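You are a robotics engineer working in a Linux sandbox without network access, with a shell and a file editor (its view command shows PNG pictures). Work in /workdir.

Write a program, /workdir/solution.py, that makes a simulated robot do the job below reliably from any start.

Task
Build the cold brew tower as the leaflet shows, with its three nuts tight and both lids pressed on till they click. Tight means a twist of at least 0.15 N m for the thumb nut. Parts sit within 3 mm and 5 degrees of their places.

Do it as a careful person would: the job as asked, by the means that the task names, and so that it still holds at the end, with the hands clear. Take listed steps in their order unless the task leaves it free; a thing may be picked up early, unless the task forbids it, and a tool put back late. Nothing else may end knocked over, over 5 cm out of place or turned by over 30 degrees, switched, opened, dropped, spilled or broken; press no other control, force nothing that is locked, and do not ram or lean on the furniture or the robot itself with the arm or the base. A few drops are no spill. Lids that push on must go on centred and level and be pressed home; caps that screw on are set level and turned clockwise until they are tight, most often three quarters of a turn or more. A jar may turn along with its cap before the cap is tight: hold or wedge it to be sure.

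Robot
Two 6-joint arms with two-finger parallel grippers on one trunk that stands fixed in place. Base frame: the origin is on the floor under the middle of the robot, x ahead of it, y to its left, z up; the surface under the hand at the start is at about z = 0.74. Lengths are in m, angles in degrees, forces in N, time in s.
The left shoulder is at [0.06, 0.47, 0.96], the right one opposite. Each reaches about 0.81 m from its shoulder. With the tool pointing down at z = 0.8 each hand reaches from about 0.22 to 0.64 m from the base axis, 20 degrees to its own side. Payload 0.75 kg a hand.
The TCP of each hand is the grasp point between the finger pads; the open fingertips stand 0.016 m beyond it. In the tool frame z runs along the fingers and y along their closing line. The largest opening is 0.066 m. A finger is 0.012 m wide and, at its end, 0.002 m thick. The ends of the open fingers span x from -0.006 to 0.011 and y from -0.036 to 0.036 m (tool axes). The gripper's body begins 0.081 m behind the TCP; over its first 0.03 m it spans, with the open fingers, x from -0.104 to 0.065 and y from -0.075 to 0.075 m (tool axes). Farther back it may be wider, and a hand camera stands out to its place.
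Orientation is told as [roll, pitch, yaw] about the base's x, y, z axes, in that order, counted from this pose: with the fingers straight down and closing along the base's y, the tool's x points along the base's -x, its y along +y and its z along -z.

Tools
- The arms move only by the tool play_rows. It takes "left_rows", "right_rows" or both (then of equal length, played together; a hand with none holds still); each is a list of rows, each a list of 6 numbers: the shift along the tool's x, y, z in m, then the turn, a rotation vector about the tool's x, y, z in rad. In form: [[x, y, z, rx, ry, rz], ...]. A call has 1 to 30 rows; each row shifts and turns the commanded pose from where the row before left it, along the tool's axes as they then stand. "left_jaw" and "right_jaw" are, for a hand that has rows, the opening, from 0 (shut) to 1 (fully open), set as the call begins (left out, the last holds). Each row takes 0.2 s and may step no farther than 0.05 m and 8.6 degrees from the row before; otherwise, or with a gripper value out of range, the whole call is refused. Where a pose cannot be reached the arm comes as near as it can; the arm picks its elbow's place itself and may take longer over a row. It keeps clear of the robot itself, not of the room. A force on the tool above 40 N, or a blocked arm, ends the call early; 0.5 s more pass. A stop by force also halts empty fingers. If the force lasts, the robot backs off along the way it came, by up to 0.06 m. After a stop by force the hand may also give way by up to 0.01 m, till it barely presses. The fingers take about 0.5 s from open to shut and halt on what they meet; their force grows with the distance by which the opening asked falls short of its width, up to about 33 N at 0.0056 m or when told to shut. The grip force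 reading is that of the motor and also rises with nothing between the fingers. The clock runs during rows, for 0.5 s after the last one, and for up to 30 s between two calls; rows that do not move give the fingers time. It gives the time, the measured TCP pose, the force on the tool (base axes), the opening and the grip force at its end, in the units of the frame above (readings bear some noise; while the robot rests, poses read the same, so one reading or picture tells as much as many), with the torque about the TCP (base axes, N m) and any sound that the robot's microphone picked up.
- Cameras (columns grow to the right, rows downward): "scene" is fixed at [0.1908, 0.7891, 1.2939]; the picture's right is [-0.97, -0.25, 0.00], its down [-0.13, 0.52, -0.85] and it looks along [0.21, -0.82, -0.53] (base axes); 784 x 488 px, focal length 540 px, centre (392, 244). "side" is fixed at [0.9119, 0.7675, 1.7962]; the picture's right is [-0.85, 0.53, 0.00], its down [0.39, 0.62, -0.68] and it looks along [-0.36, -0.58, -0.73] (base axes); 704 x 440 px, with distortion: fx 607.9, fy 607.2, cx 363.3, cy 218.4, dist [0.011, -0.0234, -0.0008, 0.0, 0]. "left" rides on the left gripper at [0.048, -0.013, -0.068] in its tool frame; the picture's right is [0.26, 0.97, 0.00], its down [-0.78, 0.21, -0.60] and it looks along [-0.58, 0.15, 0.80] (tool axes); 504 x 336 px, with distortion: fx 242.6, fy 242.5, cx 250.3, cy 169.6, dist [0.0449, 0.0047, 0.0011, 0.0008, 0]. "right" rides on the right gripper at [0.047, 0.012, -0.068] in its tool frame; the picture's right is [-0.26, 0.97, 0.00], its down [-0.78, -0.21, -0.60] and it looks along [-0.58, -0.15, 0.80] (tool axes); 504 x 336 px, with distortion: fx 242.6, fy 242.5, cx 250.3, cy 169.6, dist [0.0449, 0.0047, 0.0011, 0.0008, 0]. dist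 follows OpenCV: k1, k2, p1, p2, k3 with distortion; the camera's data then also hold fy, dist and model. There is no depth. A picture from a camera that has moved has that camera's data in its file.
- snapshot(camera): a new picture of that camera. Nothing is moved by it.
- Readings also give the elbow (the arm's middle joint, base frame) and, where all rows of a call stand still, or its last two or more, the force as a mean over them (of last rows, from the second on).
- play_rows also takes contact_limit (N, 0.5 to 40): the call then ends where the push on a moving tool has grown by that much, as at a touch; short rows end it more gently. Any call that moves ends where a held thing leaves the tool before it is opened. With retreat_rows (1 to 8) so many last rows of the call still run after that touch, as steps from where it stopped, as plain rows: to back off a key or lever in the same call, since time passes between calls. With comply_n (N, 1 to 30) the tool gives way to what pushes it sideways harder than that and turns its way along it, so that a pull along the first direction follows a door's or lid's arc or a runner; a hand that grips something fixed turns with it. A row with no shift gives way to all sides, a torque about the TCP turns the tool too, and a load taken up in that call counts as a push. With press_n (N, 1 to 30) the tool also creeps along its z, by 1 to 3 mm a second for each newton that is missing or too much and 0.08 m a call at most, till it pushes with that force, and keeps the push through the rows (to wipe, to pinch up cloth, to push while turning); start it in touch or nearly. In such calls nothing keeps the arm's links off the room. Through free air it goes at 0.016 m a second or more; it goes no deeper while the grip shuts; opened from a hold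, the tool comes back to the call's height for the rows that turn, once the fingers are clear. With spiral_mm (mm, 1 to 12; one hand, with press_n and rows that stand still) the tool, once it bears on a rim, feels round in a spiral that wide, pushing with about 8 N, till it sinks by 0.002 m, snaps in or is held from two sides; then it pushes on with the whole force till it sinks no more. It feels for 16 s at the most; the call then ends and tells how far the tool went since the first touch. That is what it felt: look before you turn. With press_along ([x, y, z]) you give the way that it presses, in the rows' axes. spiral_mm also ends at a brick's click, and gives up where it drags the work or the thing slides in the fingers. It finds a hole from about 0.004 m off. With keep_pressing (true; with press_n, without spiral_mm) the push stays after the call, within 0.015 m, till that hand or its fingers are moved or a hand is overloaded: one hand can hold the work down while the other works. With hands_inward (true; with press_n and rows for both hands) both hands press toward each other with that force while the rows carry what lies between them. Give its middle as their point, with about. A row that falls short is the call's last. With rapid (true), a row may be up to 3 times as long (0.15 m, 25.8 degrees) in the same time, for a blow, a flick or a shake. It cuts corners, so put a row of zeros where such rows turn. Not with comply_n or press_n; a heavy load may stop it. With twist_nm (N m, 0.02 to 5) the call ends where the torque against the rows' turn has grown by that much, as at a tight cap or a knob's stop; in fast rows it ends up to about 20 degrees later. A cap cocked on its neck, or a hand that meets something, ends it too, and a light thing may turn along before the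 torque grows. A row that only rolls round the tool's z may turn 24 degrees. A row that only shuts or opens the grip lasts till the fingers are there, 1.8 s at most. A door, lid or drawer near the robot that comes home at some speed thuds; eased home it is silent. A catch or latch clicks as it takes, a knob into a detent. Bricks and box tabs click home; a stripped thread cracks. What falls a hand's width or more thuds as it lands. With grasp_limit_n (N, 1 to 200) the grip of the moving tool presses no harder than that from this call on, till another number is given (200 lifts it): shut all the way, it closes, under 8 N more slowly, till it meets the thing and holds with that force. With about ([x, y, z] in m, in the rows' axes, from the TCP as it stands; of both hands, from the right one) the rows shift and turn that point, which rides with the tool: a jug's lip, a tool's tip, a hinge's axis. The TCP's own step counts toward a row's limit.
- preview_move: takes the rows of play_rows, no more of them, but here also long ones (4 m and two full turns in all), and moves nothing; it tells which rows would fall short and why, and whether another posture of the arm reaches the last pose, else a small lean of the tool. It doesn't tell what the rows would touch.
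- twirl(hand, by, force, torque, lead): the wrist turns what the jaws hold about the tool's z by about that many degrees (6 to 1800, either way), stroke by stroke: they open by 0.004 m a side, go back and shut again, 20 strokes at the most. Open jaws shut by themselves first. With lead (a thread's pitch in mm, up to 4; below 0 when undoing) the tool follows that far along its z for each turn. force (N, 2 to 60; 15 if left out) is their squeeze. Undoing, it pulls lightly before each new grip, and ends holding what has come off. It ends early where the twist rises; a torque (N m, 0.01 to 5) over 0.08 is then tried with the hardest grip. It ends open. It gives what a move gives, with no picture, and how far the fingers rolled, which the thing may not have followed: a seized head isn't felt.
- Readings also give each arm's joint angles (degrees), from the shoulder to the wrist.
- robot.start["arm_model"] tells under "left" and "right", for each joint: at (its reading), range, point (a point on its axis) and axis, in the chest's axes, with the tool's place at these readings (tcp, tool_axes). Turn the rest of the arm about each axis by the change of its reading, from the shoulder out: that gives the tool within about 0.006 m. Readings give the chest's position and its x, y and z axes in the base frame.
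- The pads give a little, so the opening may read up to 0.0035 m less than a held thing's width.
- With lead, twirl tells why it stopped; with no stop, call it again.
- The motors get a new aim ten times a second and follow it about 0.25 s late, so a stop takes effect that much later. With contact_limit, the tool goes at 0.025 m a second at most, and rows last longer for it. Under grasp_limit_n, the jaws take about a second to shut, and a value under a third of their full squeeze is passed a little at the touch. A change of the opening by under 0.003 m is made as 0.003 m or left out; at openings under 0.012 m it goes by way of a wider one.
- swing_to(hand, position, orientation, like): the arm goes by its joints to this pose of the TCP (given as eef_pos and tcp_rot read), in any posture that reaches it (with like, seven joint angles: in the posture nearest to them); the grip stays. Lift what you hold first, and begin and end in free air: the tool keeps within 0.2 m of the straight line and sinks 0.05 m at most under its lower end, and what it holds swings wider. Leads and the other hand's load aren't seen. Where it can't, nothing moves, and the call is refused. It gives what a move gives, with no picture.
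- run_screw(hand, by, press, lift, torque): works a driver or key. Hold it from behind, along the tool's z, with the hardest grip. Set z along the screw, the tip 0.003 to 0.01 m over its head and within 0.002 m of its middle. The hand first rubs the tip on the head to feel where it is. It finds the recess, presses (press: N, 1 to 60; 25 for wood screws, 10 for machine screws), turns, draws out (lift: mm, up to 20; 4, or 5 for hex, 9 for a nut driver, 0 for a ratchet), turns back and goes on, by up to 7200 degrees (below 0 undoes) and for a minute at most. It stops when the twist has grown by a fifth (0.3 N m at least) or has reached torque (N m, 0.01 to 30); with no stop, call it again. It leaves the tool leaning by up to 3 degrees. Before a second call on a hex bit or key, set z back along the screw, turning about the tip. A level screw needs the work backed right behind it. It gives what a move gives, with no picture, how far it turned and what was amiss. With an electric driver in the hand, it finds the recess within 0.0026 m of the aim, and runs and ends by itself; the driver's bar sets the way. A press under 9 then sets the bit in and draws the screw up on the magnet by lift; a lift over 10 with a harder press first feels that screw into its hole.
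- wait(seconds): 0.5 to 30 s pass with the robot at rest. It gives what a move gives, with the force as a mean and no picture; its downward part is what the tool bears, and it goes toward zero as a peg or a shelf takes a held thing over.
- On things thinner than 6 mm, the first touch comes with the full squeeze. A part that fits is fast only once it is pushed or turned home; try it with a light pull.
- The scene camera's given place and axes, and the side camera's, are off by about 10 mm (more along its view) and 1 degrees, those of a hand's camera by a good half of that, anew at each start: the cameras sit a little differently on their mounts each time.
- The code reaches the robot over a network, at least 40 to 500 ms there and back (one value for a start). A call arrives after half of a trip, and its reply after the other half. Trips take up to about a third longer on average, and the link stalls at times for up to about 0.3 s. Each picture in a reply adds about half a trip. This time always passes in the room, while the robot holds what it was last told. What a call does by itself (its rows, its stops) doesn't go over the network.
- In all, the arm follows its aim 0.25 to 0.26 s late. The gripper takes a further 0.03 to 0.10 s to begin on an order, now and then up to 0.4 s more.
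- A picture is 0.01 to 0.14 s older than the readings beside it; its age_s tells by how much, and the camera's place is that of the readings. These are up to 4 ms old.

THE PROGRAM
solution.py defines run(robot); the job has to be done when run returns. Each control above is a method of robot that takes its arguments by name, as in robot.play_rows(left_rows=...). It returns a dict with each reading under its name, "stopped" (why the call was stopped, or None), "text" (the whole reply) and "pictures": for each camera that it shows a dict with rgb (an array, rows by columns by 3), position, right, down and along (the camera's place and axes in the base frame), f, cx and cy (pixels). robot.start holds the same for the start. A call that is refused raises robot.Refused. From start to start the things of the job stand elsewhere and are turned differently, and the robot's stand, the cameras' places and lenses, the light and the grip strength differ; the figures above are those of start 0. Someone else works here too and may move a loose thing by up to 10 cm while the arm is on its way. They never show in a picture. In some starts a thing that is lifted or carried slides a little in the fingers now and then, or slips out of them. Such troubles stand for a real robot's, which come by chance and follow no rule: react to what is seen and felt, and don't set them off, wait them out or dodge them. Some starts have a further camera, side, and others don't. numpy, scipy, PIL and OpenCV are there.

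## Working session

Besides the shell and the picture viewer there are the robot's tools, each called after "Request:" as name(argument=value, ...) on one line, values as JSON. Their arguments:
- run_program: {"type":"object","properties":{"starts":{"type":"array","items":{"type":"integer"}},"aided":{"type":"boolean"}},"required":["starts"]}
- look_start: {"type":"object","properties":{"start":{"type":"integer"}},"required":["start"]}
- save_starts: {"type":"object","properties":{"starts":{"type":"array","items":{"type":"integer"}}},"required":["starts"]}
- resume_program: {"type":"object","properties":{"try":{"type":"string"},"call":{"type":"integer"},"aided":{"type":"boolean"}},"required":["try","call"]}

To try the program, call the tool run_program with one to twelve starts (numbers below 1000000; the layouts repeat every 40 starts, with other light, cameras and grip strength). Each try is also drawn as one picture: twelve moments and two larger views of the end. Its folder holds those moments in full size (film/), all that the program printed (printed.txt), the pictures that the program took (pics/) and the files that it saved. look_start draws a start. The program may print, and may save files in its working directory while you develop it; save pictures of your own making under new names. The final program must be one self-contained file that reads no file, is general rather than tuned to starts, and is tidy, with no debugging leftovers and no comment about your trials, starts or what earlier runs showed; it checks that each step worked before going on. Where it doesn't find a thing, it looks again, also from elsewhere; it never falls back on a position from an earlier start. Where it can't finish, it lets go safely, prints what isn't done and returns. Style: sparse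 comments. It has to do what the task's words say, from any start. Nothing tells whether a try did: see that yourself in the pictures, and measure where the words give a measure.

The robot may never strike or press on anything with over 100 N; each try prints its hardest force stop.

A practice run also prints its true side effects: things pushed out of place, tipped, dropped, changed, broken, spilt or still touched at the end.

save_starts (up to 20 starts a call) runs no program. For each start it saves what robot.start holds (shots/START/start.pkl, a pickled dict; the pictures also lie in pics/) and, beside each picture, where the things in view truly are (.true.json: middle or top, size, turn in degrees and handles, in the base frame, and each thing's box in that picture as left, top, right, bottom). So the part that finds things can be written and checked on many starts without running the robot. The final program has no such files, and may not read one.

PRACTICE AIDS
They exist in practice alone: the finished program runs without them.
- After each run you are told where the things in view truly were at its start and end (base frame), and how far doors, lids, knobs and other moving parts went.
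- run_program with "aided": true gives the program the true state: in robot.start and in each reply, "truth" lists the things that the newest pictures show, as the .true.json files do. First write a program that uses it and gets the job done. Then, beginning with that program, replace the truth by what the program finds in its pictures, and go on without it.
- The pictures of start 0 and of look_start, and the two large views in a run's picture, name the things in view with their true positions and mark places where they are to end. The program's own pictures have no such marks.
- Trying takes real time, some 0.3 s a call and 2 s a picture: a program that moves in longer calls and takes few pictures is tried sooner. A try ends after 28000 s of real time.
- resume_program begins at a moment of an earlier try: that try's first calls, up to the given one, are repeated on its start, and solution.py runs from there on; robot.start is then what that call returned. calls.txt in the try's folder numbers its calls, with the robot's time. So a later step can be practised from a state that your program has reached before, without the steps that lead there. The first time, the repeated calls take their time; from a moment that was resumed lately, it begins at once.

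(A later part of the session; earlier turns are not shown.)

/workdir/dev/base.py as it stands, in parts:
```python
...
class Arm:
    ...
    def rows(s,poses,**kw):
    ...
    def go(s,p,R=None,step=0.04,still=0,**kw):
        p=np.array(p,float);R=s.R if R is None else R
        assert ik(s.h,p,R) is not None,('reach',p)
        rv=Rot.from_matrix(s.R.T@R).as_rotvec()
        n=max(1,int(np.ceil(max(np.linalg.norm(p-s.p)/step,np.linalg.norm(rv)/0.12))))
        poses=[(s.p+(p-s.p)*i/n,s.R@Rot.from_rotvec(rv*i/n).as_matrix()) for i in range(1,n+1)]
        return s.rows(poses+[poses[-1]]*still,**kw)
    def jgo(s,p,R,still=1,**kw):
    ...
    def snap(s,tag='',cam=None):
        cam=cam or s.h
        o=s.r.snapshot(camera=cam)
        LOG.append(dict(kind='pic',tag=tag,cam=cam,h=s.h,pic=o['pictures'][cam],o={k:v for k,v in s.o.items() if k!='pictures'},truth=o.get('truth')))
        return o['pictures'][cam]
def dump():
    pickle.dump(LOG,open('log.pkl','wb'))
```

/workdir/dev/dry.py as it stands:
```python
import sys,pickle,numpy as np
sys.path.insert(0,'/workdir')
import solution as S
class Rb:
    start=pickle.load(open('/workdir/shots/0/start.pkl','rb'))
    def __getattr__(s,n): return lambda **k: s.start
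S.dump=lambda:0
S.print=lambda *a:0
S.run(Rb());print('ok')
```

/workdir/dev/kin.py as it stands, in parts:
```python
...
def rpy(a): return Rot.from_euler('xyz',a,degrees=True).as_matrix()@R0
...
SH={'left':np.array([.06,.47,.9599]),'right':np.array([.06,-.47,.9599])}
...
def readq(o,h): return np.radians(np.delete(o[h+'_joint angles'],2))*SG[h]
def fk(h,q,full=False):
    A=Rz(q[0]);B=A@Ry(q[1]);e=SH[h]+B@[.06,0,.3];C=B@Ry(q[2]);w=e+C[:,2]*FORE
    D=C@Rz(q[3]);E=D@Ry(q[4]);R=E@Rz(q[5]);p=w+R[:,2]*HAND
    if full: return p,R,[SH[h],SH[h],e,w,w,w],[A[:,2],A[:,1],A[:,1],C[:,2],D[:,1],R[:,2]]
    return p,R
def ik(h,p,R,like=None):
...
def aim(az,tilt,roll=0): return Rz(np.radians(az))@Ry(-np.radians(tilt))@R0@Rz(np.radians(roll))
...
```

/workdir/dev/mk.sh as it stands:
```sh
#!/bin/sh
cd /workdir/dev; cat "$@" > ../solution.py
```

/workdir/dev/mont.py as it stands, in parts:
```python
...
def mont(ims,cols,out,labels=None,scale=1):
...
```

View /workdir/pics/m0.png

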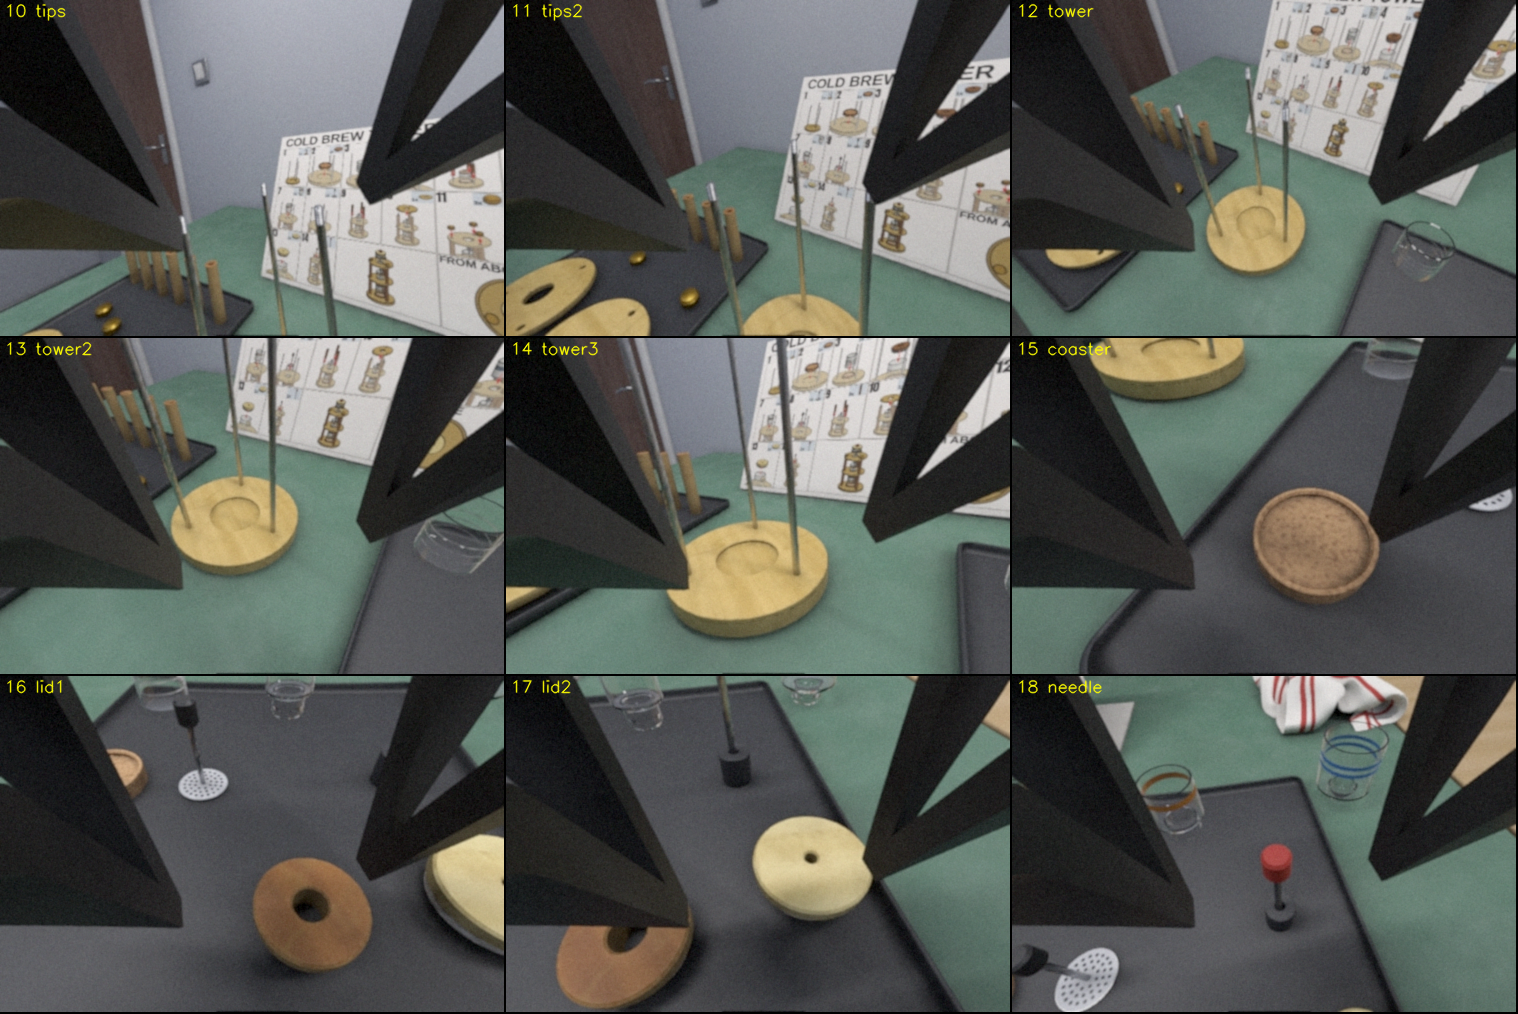

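View /workdir/pics/m1.png

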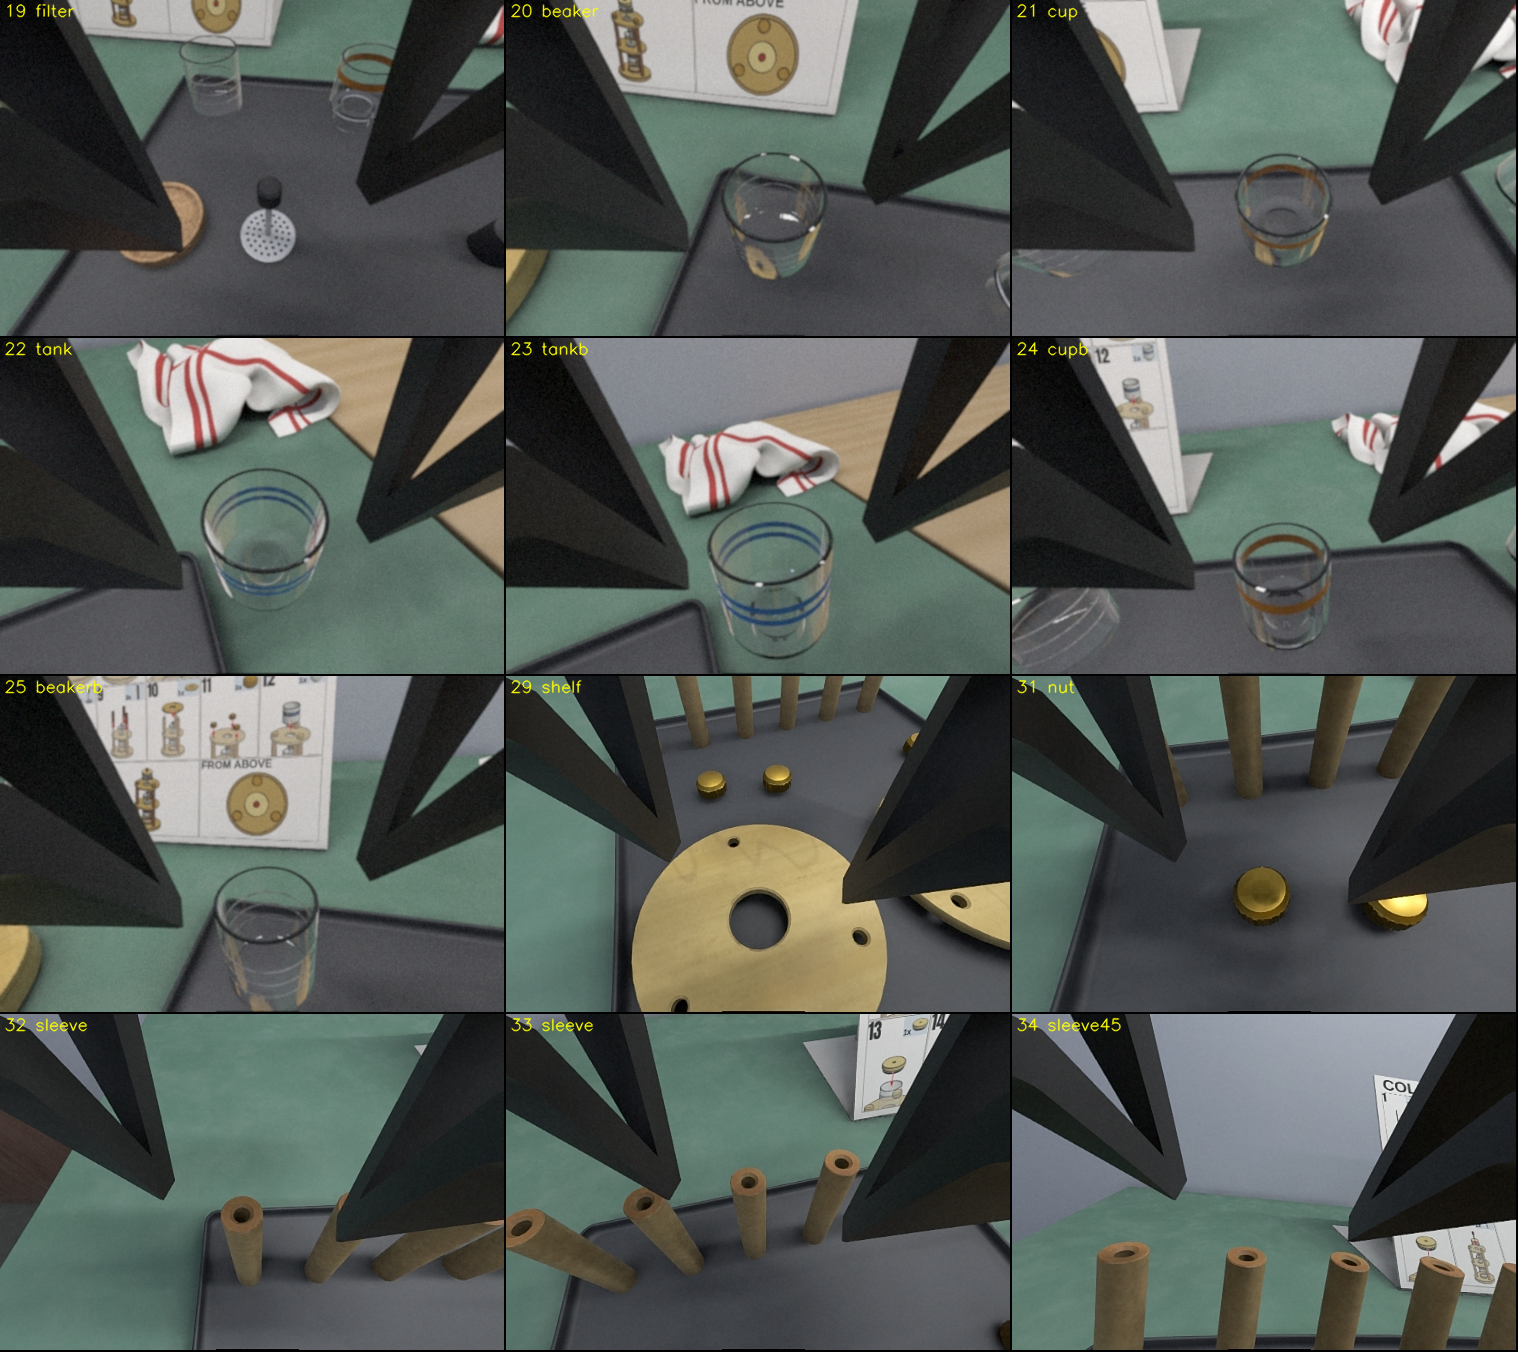

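View /workdir/pics/m.png

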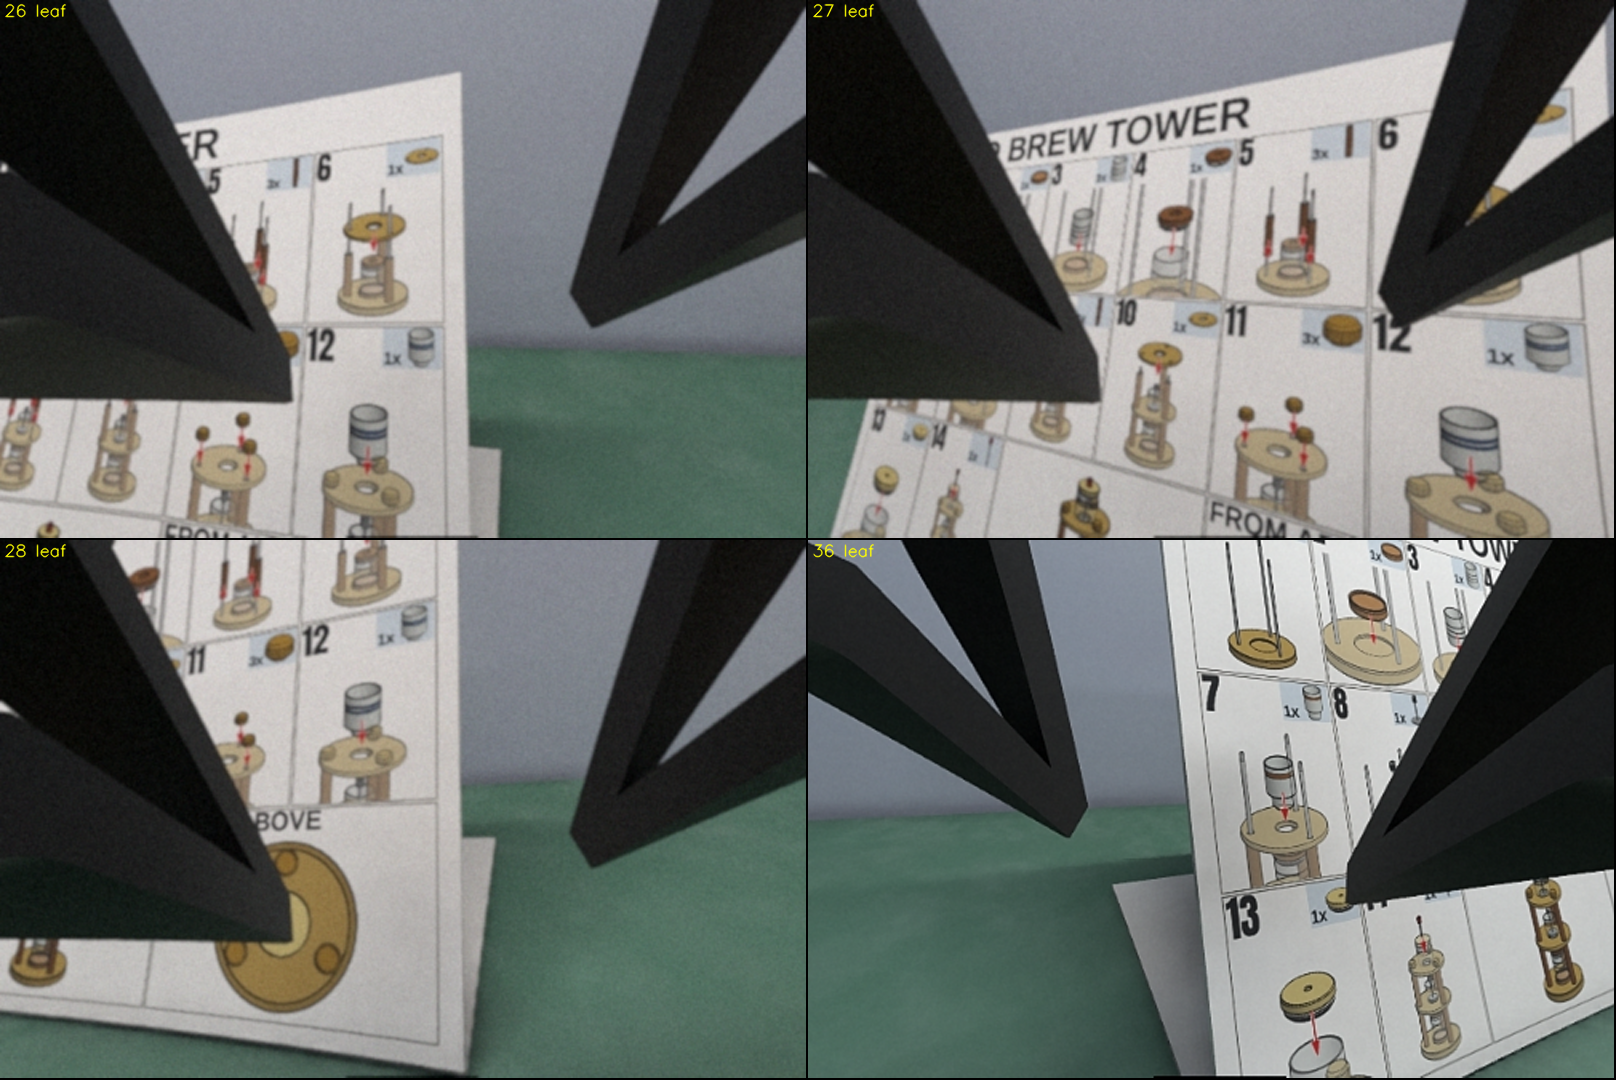

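```bash
cd /workdir/dev; cat > ex3.py <<'E'
BODY=np.array([[x,y,z] for x,ys,z in [(0,(-.036,0,.036),.016),(-.03,(-.06,.06),-.05),(.03,(-.06,.06),-.05),(-.03,(-.075,0,.075),-.08),(.03,(-.075,0,.075),-.08),(.065,(-.02,.02),-.07),(-.105,(-.025,.025),-.10),(-.105,(-.025,.025),-.14),(.04,(-.04,.04),-.2),(-.04,(-.04,.04),-.2)] for y in ys])
def clear(h,q,tw):
    p,R,J,_=fk(h,q,True);P=p+BODY@R.T
    P=np.vstack([P,[J[2]+(J[3]-J[2])*t-[0,0,.03] for t in (.5,.75,1)]])
    if P[:,2].min()<.80: return False
    if ((P[:,0]>.38)&(P[:,2]<.875)).any(): return False
    if ((np.hypot(*(P[:,:2]-tw).T)<.11)&(P[:,2]<1.01)).any(): return False
    if ((P[:,0]>.66+(P[:,2]-.74)*.8)&(P[:,2]<1.02)).any(): return False
    if ((np.hypot(*(P[:,:2]-SH[h][:2]).T)<.17)&(P[:,2]<1.05)).any(): return False
    if ((P[:,0]<.25)&(P[:,2]<.93)).any(): return False
    if (P[:,1]*(1 if h=='left' else -1)<-.2).any(): return False
    return True
def run(robot):
  try:
    A={h:Arm(robot,h) for h in SH}
    tw=np.array([t['centre'][:2] for t in robot.start['truth'] if t['name']=='tower base'][0])
    rng=np.random.default_rng(1)
    park={'left':([.3,.55,1.05],aim(10,10)),'right':([.3,-.55,1.05],aim(-10,10))}
    for h in A:
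        A[h].go(A[h].p+[0,0,max(0,1.04-A[h].p[2])]);A[h].jgo(*park[h])
    for h in ['right','left']:
        a=A[h];sg=1 if h=='left' else -1
        n=0
        while n<NPIC:
            p=np.array([rng.uniform(.3,.68),sg*rng.uniform(-.12,.4),rng.uniform(.82,1.12)])
            tgt=np.array([rng.uniform(.5,.8),tw[1]+rng.uniform(-.2,.12),.80])
            d=tgt-p;az=np.degrees(np.arctan2(d[1],d[0]));el=np.degrees(np.arctan2(np.hypot(*d[:2]),-d[2]))
            R=aim(az+sg*15+rng.uniform(-10,10),el-48+rng.uniform(-10,10),rng.uniform(-35,35))
            q=ik(h,p,R)
            if q is None or abs(q[4])<.3 or q[4]<0 or q[4]>2.1 or abs(q[3])>1.3 or q[2]<.35 or q[1]>1.18 or np.linalg.norm(d)<.18: continue
            q0=ik(h,a.p,a.R,a.q)
            if not all(clear(h,q0+(q-q0)*t,tw) for t in np.linspace(0,1,25)): continue
            o=a.jgo(p,R,still=2)
            assert not any('reach' in k for k in o)
            a.snap('cal');n+=1
            if n%8==0:
                for j in range(6):
                    for sgn in (1,-1):
                        dq=np.zeros(6);dq[j]=sgn*(.04 if j<3 else .08)
                        if n%16==0 and clear(h,q+dq,tw):
                            a.rows([fk(h,q+dq)]*3+[fk(h,q)]*3);a.snap(f'back{j}{sgn}')
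        while 1:
            q=ik(h,np.array(park[h][0]),park[h][1]);q0=ik(h,a.p,a.R,a.q)
            if all(clear(h,q0+(q-q0)*t,tw) for t in np.linspace(0,1,25)): break
            q1=q0.copy();q1[1]-=.1;a.jgo(*fk(h,q1))
        a.jgo(*park[h])
  finally: dump()
NPIC=40
E
./mk.sh kin.py base.py ex3.py; sed -i "s/^S.dump=/Rb.start['truth']=__import__('json').load(open('\/workdir\/shots\/0\/pics\/000_scene.true.json'))['things']\nS.dump=/" dry.py; time python3 dry.py
```

```text
ok
real	0m0.794s
user	0m0.932s
sys	0m0.027s
```

Request:
run_program(starts=[0], aided=true)

```text
start 0: the program ran to its end; ended at 328 s after 260 calls; force stops 0; side effects: none; picture: runs/005_start0/film.png
truly, at the start (base frame, m): tower base middle [0.48, -0.045, 0.858], turned 57.0 degrees; bamboo sleeve middle [0.549, 0.37, 0.792], turned 92.0 degrees; bamboo sleeve middle [0.551, 0.32, 0.792], turned 92.0 degrees; bamboo sleeve middle [0.552, 0.27, 0.792], turned 92.0 degrees; bamboo sleeve middle [0.554, 0.22, 0.792], turned 92.0 degrees; bamboo sleeve middle [0.556, 0.17, 0.792], turned 92.0 degrees; bamboo sleeve middle [0.557, 0.121, 0.792], turned 92.0 degrees; round shelf middle [0.344, 0.318, 0.759], turned -88.0 degrees; round shelf middle [0.349, 0.16, 0.759], turned -88.0 degrees; cork coaster middle [0.312, -0.262, 0.751], turned 90.0 degrees; coffee beaker middle [0.549, -0.254, 0.775], turned 72.0 degrees; narrow brew cup middle [0.541, -0.387, 0.777], turned -105.0 degrees; filter disc middle [0.416, -0.327, 0.776], turned -153.0 degrees; wide water tank middle [0.563, -0.563, 0.776], turned -40.0 degrees; drip needle middle [0.431, -0.461, 0.789], turned 90.0 degrees; thumb nut middle [0.471, 0.323, 0.754], turned 92.0 degrees
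truly, at the end (base frame, m): tower base middle [0.48, -0.045, 0.858], turned 57.0 degrees; bamboo sleeve middle [0.549, 0.37, 0.792], turned 92.0 degrees; bamboo sleeve middle [0.551, 0.32, 0.792], turned 92.0 degrees; bamboo sleeve middle [0.552, 0.27, 0.792], turned 92.0 degrees; bamboo sleeve middle [0.554, 0.22, 0.792], turned 92.0 degrees; bamboo sleeve middle [0.556, 0.17, 0.792], turned 92.0 degrees; bamboo sleeve middle [0.557, 0.121, 0.792], turned 92.0 degrees; round shelf middle [0.344, 0.318, 0.759], turned -88.0 degrees; round shelf middle [0.349, 0.16, 0.759], turned -88.0 degrees; cork coaster middle [0.312, -0.262, 0.751], turned 90.0 degrees; coffee beaker middle [0.549, -0.254, 0.775], turned 72.0 degrees; narrow brew cup middle [0.541, -0.387, 0.777], turned -105.0 degrees; filter disc middle [0.416, -0.327, 0.776], turned -153.0 degrees; wide water tank middle [0.563, -0.563, 0.776], turned -40.0 degrees; drip needle middle [0.431, -0.461, 0.789], turned 90.0 degrees; thumb nut middle [0.471, 0.323, 0.754], turned 92.0 degrees
. ] F [-0.4, -0.1, -3.1] q [ 44.9  31.5  61.6  -3.   73.  -17. ] w 0.066 t 287.6 None
l [0.462  0.0857 0.9917] err [-0.7 -0.6  2.2] [-0.4  0.  -0.1] F [-0.8, 0.5, 0.6] q [ 44.9  29.6  61.6  -3.2  72.6 -17. ] w 0.066 t 289.6 None
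l [0.462  0.0857 0.9917] err [-2.2  0.1 -1.3] [-0.   0.7 -0.1] F [-5.7, 6.1, -2.2] q [ 44.9  29.8  61.7  -3.   72.9 -17. ] w 0.066 t 291.5 None
l [0.462  0.0857 0.9917] err [ 0.2 -1.7  2.5] [-0.4  0.1 -0.1] F [1.4, -1.7, 1.9] q [ 44.9  30.   60.8  -3.1  73.  -17. ] w 0.066 t 293.5 None
l [0.462  0.0857 0.9917] err [ 1.  -0.8  2.2] [-0.1 -0.1 -0.1] F [-1.1, -0.2, 0.0] q [ 44.9  30.   60.9  -3.5  73.  -17. ] w 0.066 t 295.5 None
l [0.462  0.0857 0.9917] err [-0.6 -1.7  1.4] [-0.5  0.4 -0. ] F [1.1, -0.4, 0.4] q [ 44.9  30.   60.9  -2.9  73.  -17. ] w 0.066 t 297.4 None
l [0.462  0.0857 0.9917] err [-0.3 -1.   1.4] [-0.2  0.3 -0.1] F [0.5, -0.7, 0.8] q [ 44.9  30.1  60.9  -3.1  73.1 -17. ] w 0.066 t 299.4 None
l [0.462  0.0857 0.9917] err [ 0.5 -1.4  0.8] [-0.2  0.1 -0.3] F [1.4, -1.0, 0.6] q [ 44.9  30.1  61.   -3.2  72.9 -17.2] w 0.066 t 301.4 None
l [0.462  0.0857 0.9917] err [ 0.1 -1.9  0. ] [-0.5  0.3 -0. ] F [2.8, -4.2, 1.7] q [ 44.9  30.1  61.1  -3.   72.6 -16.9] w 0.066 t 303.4 None
l [0.3642 0.111  1.1066] err [  2.7   0.5 -10.6] [ 1.2  1.2 -0.1] F [-0.1, 0.5, -2.2] q [52.1 18.7 58.2 -6.4 95.4 69. ] w 0.066 t 306.7 None
l [0.3632 0.3566 1.1172] err [ 2.  -2.  -1.9] [-0.5  0.3 -0.1] F [3.6, -1.3, 2.0] q [ 20.2  -6.2  86.6   0.8  98.5 -26.6] w 0.066 t 309.7 None
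l [0.3953 0.3651 0.9164] err [ 0.8 -2.8 -1.1] [-0.9  0.3 -0.4] F [3.3, -1.7, 0.7] q [ 13.8  -6.4 130.1  12.5  34.2 -42.2] w 0.066 t 312.3 None
l [0.4116 0.2584 1.0735] err [-2.2  1.7 -1.6] [-0.3  0.6 -0.1] F [-5.6, 2.6, -3.3] q [29.5  2.9 84.8  3.  82.8 -4.1] w 0.066 t 314.6 None
l [0.4945 0.2812 1.0877] err [-1.1 -1.3 -2.1] [-0.5  0.7 -0.1] F [-9.9, 4.1, -4.5] q [ 24.   29.9  41.8  -0.8 111.9 -48.9] w 0.066 t 317.0 None
l [0.5784 0.3823 0.9666] err [ 1.5 -0.9  1.6] [-0.7  0.1  0.3] F [1.7, 0.4, 2.5] q [  4.9  31.6  62.7  12.7  80.5 -71.6] w 0.066 t 319.2 None
l [0.4481 0.1428 1.0299] err [ 1.5  0.3 -8. ] [ 0.2  0.9 -0.4] F [3.4, -2.6, 0.2] q [39.6 17.2 76.2  1.3 68.1 16. ] w 0.066 t 322.0 None
l [0.6029 0.2074 0.9608] err [-2.2  1.6 -4.1] [-0.4  1.  -0. ] F [-8.4, 2.2, -1.4] q [ 18.2  38.5  57.   25.7  66.6 -37.8] w 0.066 t 324.1 None
l [0.3  0.55 1.05] err [ 3.7 -0.7 -3.7] [-1.5 -0.2 -0.8] F [3.5, 1.0, 1.9] q [-20.6 -25.7 118.2   3.4  78.1 -11.7] w 0.066 t 327.9 None
```

```bash
cd /workdir/dev; cat > sfm0.py <<'E'
import pickle,sys,cv2,numpy as np,itertools
from kin import *
np.set_printoptions(precision=3,suppress=True,linewidth=200)
def load(run):
    return [l for l in pickle.load(open(f'/workdir/runs/{run}/log.pkl','rb')) if l['kind']=='pic']
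def Kmat(c): return np.array([[c['f'],0,c['cx']],[0,c.get('fy',c['f']),c['cy']],[0,0,1.]])
def camR(c): 
    u,_,v=np.linalg.svd(np.array([c['right'],c['down'],c['along']]).T);return u@v
def undist(c,uv): return cv2.undistortPoints(np.asarray(uv,float).reshape(-1,1,2),Kmat(c),np.array(c.get('dist',np.zeros(5)))).reshape(-1,2)
def project(c,R,t,X):
    P=(X-t)@R;x=P[...,0]/P[...,2];y=P[...,1]/P[...,2];k1,k2,p1,p2,_=c.get('dist',np.zeros(5));r=x*x+y*y;g=1+k1*r+k2*r*r
    return np.stack([c['f']*(x*g+2*p1*x*y+p2*(r+2*x*x))+c['cx'],c.get('fy',c['f'])*(y*g+p1*(r+2*y*y)+2*p2*x*y)+c['cy']],-1)
def fmask(P):
    m=np.percentile([p['pic']['rgb'].max(2) for p in P],90,axis=0)
    return m
if __name__=='__main__':
    P=load(sys.argv[1])
    from mont import *
    mont([fmask([p for p in P if p['cam']==h]).astype(np.uint8) for h in SH],2,'../pics/m0.png')
    C=[p for p in P if p['tag']=='cal']
    mont([p['pic']['rgb'][::-1,::-1,::-1] for p in C[::3]],7,'../pics/m.png',list(range(0,80,3)),.45)
E
python3 sfm0.py 005_start0
```

```text
(no output)
```

View /workdir/pics/m.png

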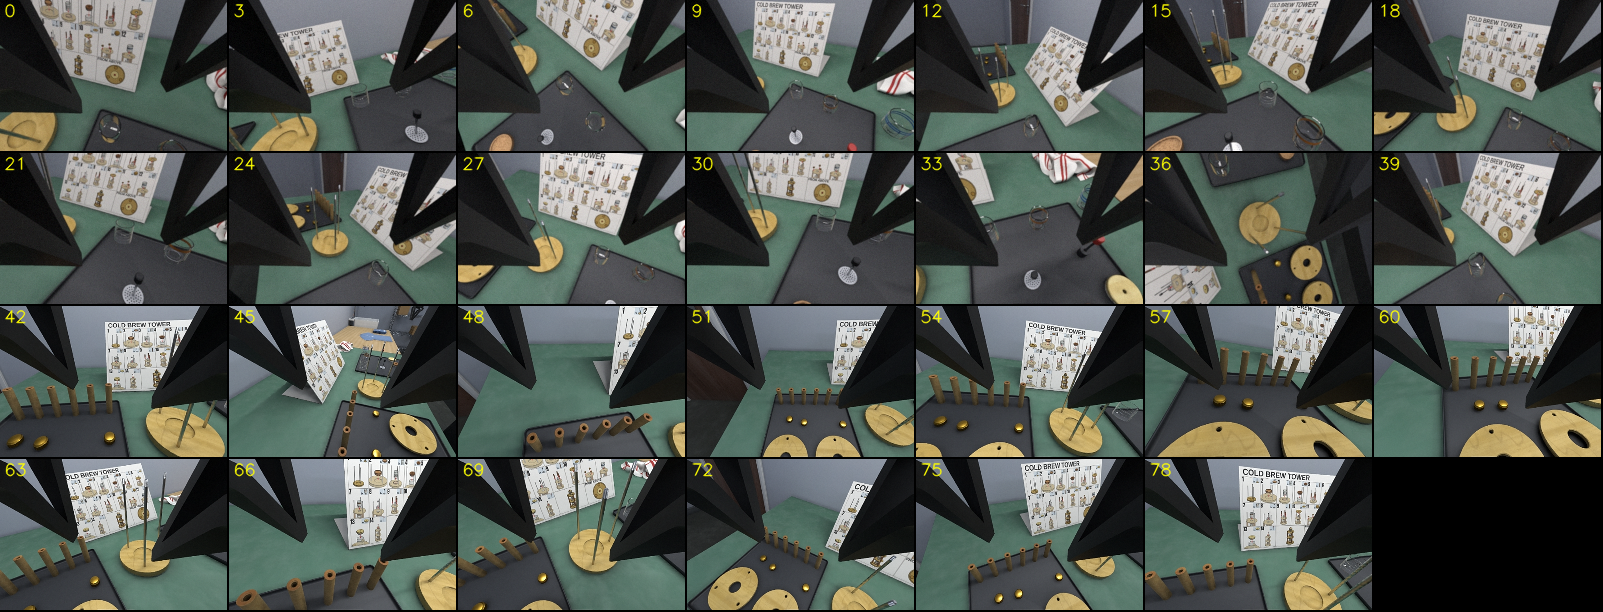

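View /workdir/pics/m0.png

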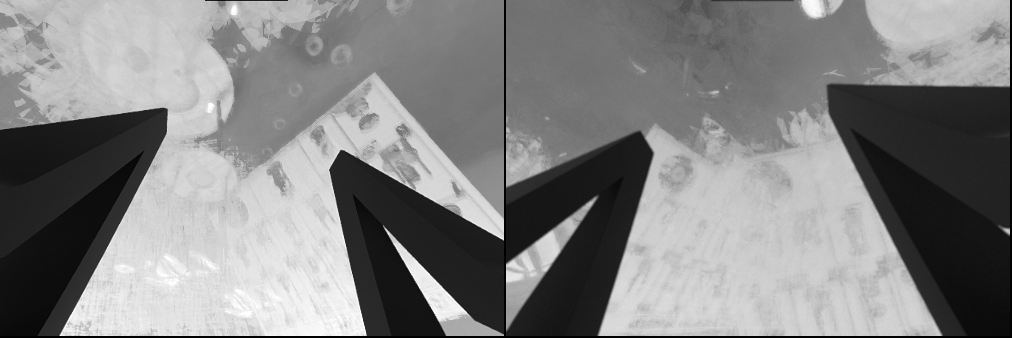

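```bash
cd /workdir/dev; cat > sfm1.py <<'E'
from sfm0 import *
run=sys.argv[1]
P=load(run)
M={h:cv2.erode((fmask([p for p in P if p['cam']==h])>60).astype(np.uint8),np.ones((11,11))) for h in SH}
sift=cv2.SIFT_create(1500,contrastThreshold=.015)
F=[]
for p in P:
    g=cv2.cvtColor(p['pic']['rgb'],cv2.COLOR_RGB2GRAY)
    k,d=sift.detectAndCompute(g,M[p['cam']])
    uv=np.array([a.pt for a in k])-.25;d=np.sqrt(d/d.sum(1,keepdims=True)).astype(np.float32)
    F.append((uv,undist(p['pic'],uv),d))
print([len(f[0]) for f in F])
par={}
def find(a):
    while par.setdefault(a,a)!=a: a=par[a]
    return a
E=[]
for i,j in itertools.combinations(range(len(P)),2):
    S=F[i][2]@F[j][2].T;b=S.argmax(1);s=np.sort(S,1)[:,-2:];d=np.sqrt(np.maximum(2-2*s,0))
    ok=np.where((d[:,1]<.8*d[:,0])&(S.argmax(0)[b]==np.arange(len(b))))[0]
    if len(ok)<15: continue
    Ri,Rj=camR(P[i]['pic']),camR(P[j]['pic']);t=P[j]['pic']['position']-P[i]['pic']['position']
    H,inl=cv2.findHomography(F[i][1][ok],F[j][1][b[ok]],cv2.RANSAC,1.2/242)
    if inl is None or inl.sum()<14: continue
    inl=inl.ravel()>0
    E.append((i,j,ok[inl],b[ok[inl]]))
pickle.dump((F,E),open(f'sfm_{run}.pkl','wb'))
print(len(E),np.bincount([e[0] for e in E]+[e[1] for e in E]))
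E
time python3 sfm1.py 005_start0
```

```text
[1046, 1102, 927, 751, 840, 840, 752, 1040, 483, 972, 681, 611, 759, 847, 425, 1034, 1037, 1027, 1066, 1032, 1101, 994, 987, 1032, 976, 983, 1017, 1045, 976, 761, 1003, 1110, 694, 942, 761, 733, 818, 465, 960, 1065, 940, 605, 781, 898, 962, 873, 859, 942, 872, 937, 894, 952, 862, 930, 926, 920, 474, 422, 954, 382, 627, 1040, 1134, 889, 128, 448, 605, 530, 361, 549, 504, 328, 225, 568, 671, 373, 473, 627, 614, 536, 521, 533, 547, 549, 542, 539, 553, 550, 522, 550, 548, 566, 444, 429, 146, 340, 398, 525, 416, 634, 459, 523, 453, 503, 414, 508, 467, 590, 618, 610, 568, 621, 634, 644, 620, 600, 615, 599, 596, 383, 542, 444, 528, 553, 423, 671, 577]
5366 [104 113 113  84 111  90  76  98  43 110  85  42 105  40  42 107 105 106 106 106 107 106 106 106 106 105 106 106 112  96 113 105  74 114 112 100  72  52 112 111 114   4 107  85  86  82  80  84  83
  83  84  87  84  89  85  90   3  19 109   3   4 108 109 111   0  11  62 108  50  61  23  48   7  97 108  41  98 110  91  92  79  78  79  79  79  86  84  82  84  91  81  85  30  77   1  84  90 110
  75  96  90 110  91 106  93 102  60 105 103 105 101 104 103 105 106 105 103 104 102  13 107 108 109  91  51 105  93]
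real	1m0.582s
user	1m56.040s
sys	0m0.967s
```

```bash
cd /workdir/dev; cat > sfm2.py <<'E'
from sfm0 import *
from scipy.optimize import least_squares
run=sys.argv[1]
P=load(run);F,E=pickle.load(open(f'sfm_{run}.pkl','rb'))
rng=np.random.default_rng(0)
I=[];J=[];A=[];B=[]
for i,j,a,b in E:
    if P[i]['tag']!='cal' or P[j]['tag']!='cal' or len(a)<20: continue
    k=rng.choice(len(a),10,replace=False)
    I+=[i]*10;J+=[j]*10;A.append(F[i][1][a[k]]);B.append(F[j][1][b[k]])
I=np.array(I);J=np.array(J);A=np.vstack(A);B=np.vstack(B);A=np.c_[A,np.ones(len(A))]
print(len(I))
def jq(p):
    h=p['cam'];o=p['o'];q=readq(o,h);return q
Q=[jq(p) for p in P]
mount={}
for h in SH:
    T=[]
    for p,q in zip(P,Q):
        if p['cam']==h:
            R=rpy(p['o'][h+'_tcp_rot']);T.append((R.T@(p['pic']['position']-p['o'][h+'_eef_pos']),R.T@camR(p['pic'])))
    mount[h]=(np.mean([t[0] for t in T],0),Rot.from_matrix([t[1] for t in T]).mean().as_matrix());print(h,mount[h][0],np.std([t[0] for t in T],0)*1000)
def grav(h,q):
    p,R,Jp,Ax=fk(h,q,True)
    ms=[(.8,(Jp[1]+Jp[2])/2,2),(.3,Jp[2]*.65+Jp[3]*.35,3),(.4,Jp[2]*.2+Jp[3]*.8,4),(.2,Jp[3]+R[:,2]*.04,5),(.55,Jp[3]+R@[-.01,0,.1],6)]
    return np.array([sum(np.cross(c-Jp[j],[0,0,-9.81*m])@Ax[j] for m,c,n in ms if j<n) for j in range(6)])
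G=[grav(p['cam'],q) for p,q in zip(P,Q)]
def poses(x):
    Rs=[];ts=[]
    for p,q,g in zip(P,Q,G):
        h=p['cam'];y=x[3:21] if h=='left' else x[21:39]
        t,R=fk(h,q+y[:6]+y[6:12]*g)
        Rs.append(R@Rot.from_rotvec(y[15:18]).as_matrix()@mount[h][1]);ts.append(t+R@(mount[h][0]+y[12:15]))
    return np.array(Rs),np.array(ts)
def res(x):
    Rs,ts=poses(x);n=x[:3]
    d=np.einsum('nij,nj->ni',Rs[I],A);X=ts[I]+d*((1-(ts[I]-[0,0,1])@n)/(d@n))[:,None]
    Y=np.einsum('nij,ni->nj',Rs[J],X-ts[J])
    return np.r_[((Y[:,:2]/Y[:,2:]-B)*242).ravel(),x[3:]/np.tile([.03]*6+[.01]*6+[.005]*3+[.01]*3,2)*3]
n=np.array([.75,0,-.66]);x=np.r_[n/(n@[.7,0,-.26]),np.zeros(36)]
for fs in (20,3,.7):
    r=least_squares(res,x,loss='cauchy',f_scale=fs,x_scale=.01,max_nfev=25);x=r.x
    print(np.median(abs(r.fun)),x[:3]/np.linalg.norm(x[:3]),1/np.linalg.norm(x[:3]))
for y in(x[3:21],x[21:]): print(np.degrees(y[:6]),np.degrees(y[6:12]),y[12:15]*1000,np.degrees(y[15:]))
pickle.dump((x,poses(x),Q,G,mount),open(f'sfm2_{run}.pkl','wb'))
E
time python3 sfm2.py 005_start0
```

```text
16810
left [ 0.048 -0.014 -0.069] [0.721 0.304 0.295]
right [ 0.048  0.012 -0.068] [0.723 0.454 0.226]
0.36173310134770975 [ 0.865  0.018 -0.502] 0.7149013392203474
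0.3604086017162995 [ 0.865  0.018 -0.502] 0.7149675721815669
0.35784026482549414 [ 0.865  0.019 -0.502] 0.7150593727489918
[0.183 0.064 0.078 1.389 2.197 2.334] [ 0.     0.015 -0.038 -0.009  0.112  3.77 ] [0.81  0.724 4.247] [-0.232 -0.43   0.   ]
[ 0.194  0.332 -0.902  1.379 -0.435 -4.639] [ 0.    -0.003  0.12   0.184 -0.064 -0.073] [-9.35   5.865  5.091] [ 0.247 -0.749 -0.007]
real	0m7.653s
user	0m11.396s
sys	0m0.240s
```

```bash
cd /workdir/dev; cat > sfm3.py <<'E'
from sfm0 import *
from scipy.optimize import least_squares
run=sys.argv[1]
P=load(run);x,(Rs,ts),Q,G,mount=pickle.load(open(f'sfm2_{run}.pkl','rb'))
M={h:cv2.erode((fmask([p for p in P if p['cam']==h])>60).astype(np.uint8),np.ones((7,7))) for h in SH}
n=x[:3]/np.linalg.norm(x[:3]);d=1/np.linalg.norm(x[:3])+n[2]
eu=np.cross(n,[0,0,1]);eu/=np.linalg.norm(eu);ev=np.cross(n,eu)
o=np.array([.8,float(sys.argv[2]),.87]);o=o+n*(d-o@n)
S=.001;W,H=600,420
U,V=np.meshgrid((np.arange(W)-W/2)*S,(np.arange(H)-H/2)*S)
X=o+U[...,None]*eu+V[...,None]*ev
def warp(i):
    c=P[i]['pic'];uv=project(c,Rs[i],ts[i],X).astype(np.float32)
    Z=(X-ts[i])@Rs[i];ok=(Z[...,2]>.02)&(np.hypot(Z[...,0],Z[...,1])<1.4*Z[...,2])
    g=cv2.remap(c['rgb'].mean(2).astype(np.float32),uv[...,0],uv[...,1],cv2.INTER_CUBIC)
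    m=cv2.remap(M[P[i]['cam']],uv[...,0],uv[...,1],cv2.INTER_NEAREST)*ok
    r=np.linalg.norm(X-ts[i],axis=2);res=r/242/np.maximum(abs((X-ts[i])@n)/r,.05)**.7
    return g,m,res
def norm(g,m):
    m=m.astype(np.float32);b=lambda a:cv2.GaussianBlur(a*m,(0,0),8)/(cv2.GaussianBlur(m,(0,0),8)+1e-6)
    return (g/(b(g)+5)-1)*m
for it in range(3):
    Wp=[warp(i) for i in range(len(P))];N=[norm(g,m) for g,m,r in Wp]
    w=[m*(.001/r)**3*(P[i]['tag']=='cal') for i,(g,m,r) in enumerate(Wp)]
    ref=sum(a*b for a,b in zip(N,w))/(sum(w)+1e-9);raw=sum(a[0]*b for a,b in zip(Wp,w))/(sum(w)+1e-9)
    cv2.imwrite('../pics/m.png',np.clip(raw,0,255).astype(np.uint8))
    paper=cv2.erode(cv2.morphologyEx((raw>.8*np.percentile(raw,90)).astype(np.uint8),cv2.MORPH_CLOSE,np.ones((41,41)),borderValue=0),np.ones((15,15)))
    pts=cv2.goodFeaturesToTrack(ref.astype(np.float32),400,.02,12,mask=paper,blockSize=9)
    u8=lambda a:np.clip(128+a*200,0,255).astype(np.uint8)
    obs=[]
    for i,(g,m,r) in enumerate(Wp):
        s=np.median(r[m>0])*1000 if m.any() else 1
        rf=cv2.GaussianBlur(ref.astype(np.float32),(0,0),max(.5,.6*s))
        q,st,err=cv2.calcOpticalFlowPyrLK(u8(rf),u8(N[i]),pts,None,winSize=(21,21),maxLevel=1 if it==0 else 0,criteria=(3,30,.005))
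        me=cv2.erode(m.astype(np.uint8),np.ones((25,25)));pi=pts.reshape(-1,2).astype(int);q=q.reshape(-1,2)
        k=np.where((st.ravel()>0)&(me[pi[:,1],pi[:,0]]>0))[0]
        cc=[]
        for a in k:
            A=cv2.getRectSubPix(rf,(21,21),tuple(map(float,pts[a,0])));B=cv2.getRectSubPix(N[i].astype(np.float32),(21,21),tuple(map(float,q[a])));cc.append(np.corrcoef(A.ravel(),B.ravel())[0,1])
        k=k[np.array(cc)>.85] if len(k) else k
        Xq=o+(q[k,:1]-W/2)*S*eu+(q[k,1:]-H/2)*S*ev
        obs.append((k,project(P[i]['pic'],Rs[i],ts[i],Xq)))
    Xp=o+(pts[:,0,:1]-W/2)*S*eu+(pts[:,0,1:]-H/2)*S*ev
    rm=[]
    for i,(k,uv) in enumerate(obs):
        if len(k)<25: continue
        f=lambda y:np.r_[(project(P[i]['pic'],Rs[i]@Rot.from_rotvec(y[:3]).as_matrix(),ts[i]+y[3:],Xp[k])-uv).ravel(),y*30]
        r=least_squares(f,np.zeros(6),loss='cauchy',f_scale=.3);y=r.x
        Rs[i]=Rs[i]@Rot.from_rotvec(y[:3]).as_matrix();ts[i]=ts[i]+y[3:];rm.append(np.median(abs(r.fun)))
    print(it,len(pts),len(rm),np.median(rm))
pickle.dump((obs,Xp,(o,eu,ev,n),Rs,ts),open(f'sfm3_{run}.pkl','wb'))
print([len(k) for k,_ in obs])
E
time python3 sfm3.py 005_start0 -0.1
```

```text
0 190 116 0.06250998957265352
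1 189 116 0.06334656849264064
2 189 116 0.06232911537602348
[88, 163, 140, 85, 101, 63, 58, 104, 21, 188, 36, 8, 152, 49, 32, 152, 152, 155, 137, 153, 152, 156, 155, 157, 156, 155, 156, 157, 141, 46, 175, 156, 32, 132, 162, 123, 119, 27, 159, 162, 156, 10, 77, 47, 47, 48, 42, 49, 47, 49, 48, 48, 48, 48, 48, 47, 0, 4, 159, 0, 15, 135, 117, 178, 10, 78, 118, 141, 44, 87, 42, 55, 17, 103, 92, 57, 54, 144, 124, 68, 69, 70, 57, 64, 66, 72, 68, 66, 64, 70, 70, 66, 39, 92, 0, 71, 82, 90, 80, 122, 120, 110, 80, 134, 123, 44, 78, 73, 83, 84, 61, 80, 81, 83, 85, 84, 83, 84, 81, 24, 103, 107, 155, 77, 73, 137, 120]
numpy/lib/_function_base_impl.py:3065: RuntimeWarning: invalid value encountered in divide
  c /= stddev[:, None]
numpy/lib/_function_base_impl.py:3066: RuntimeWarning: invalid value encountered in divide
  c /= stddev[None, :]

real	0m14.933s
user	0m14.154s
sys	0m1.953s
```

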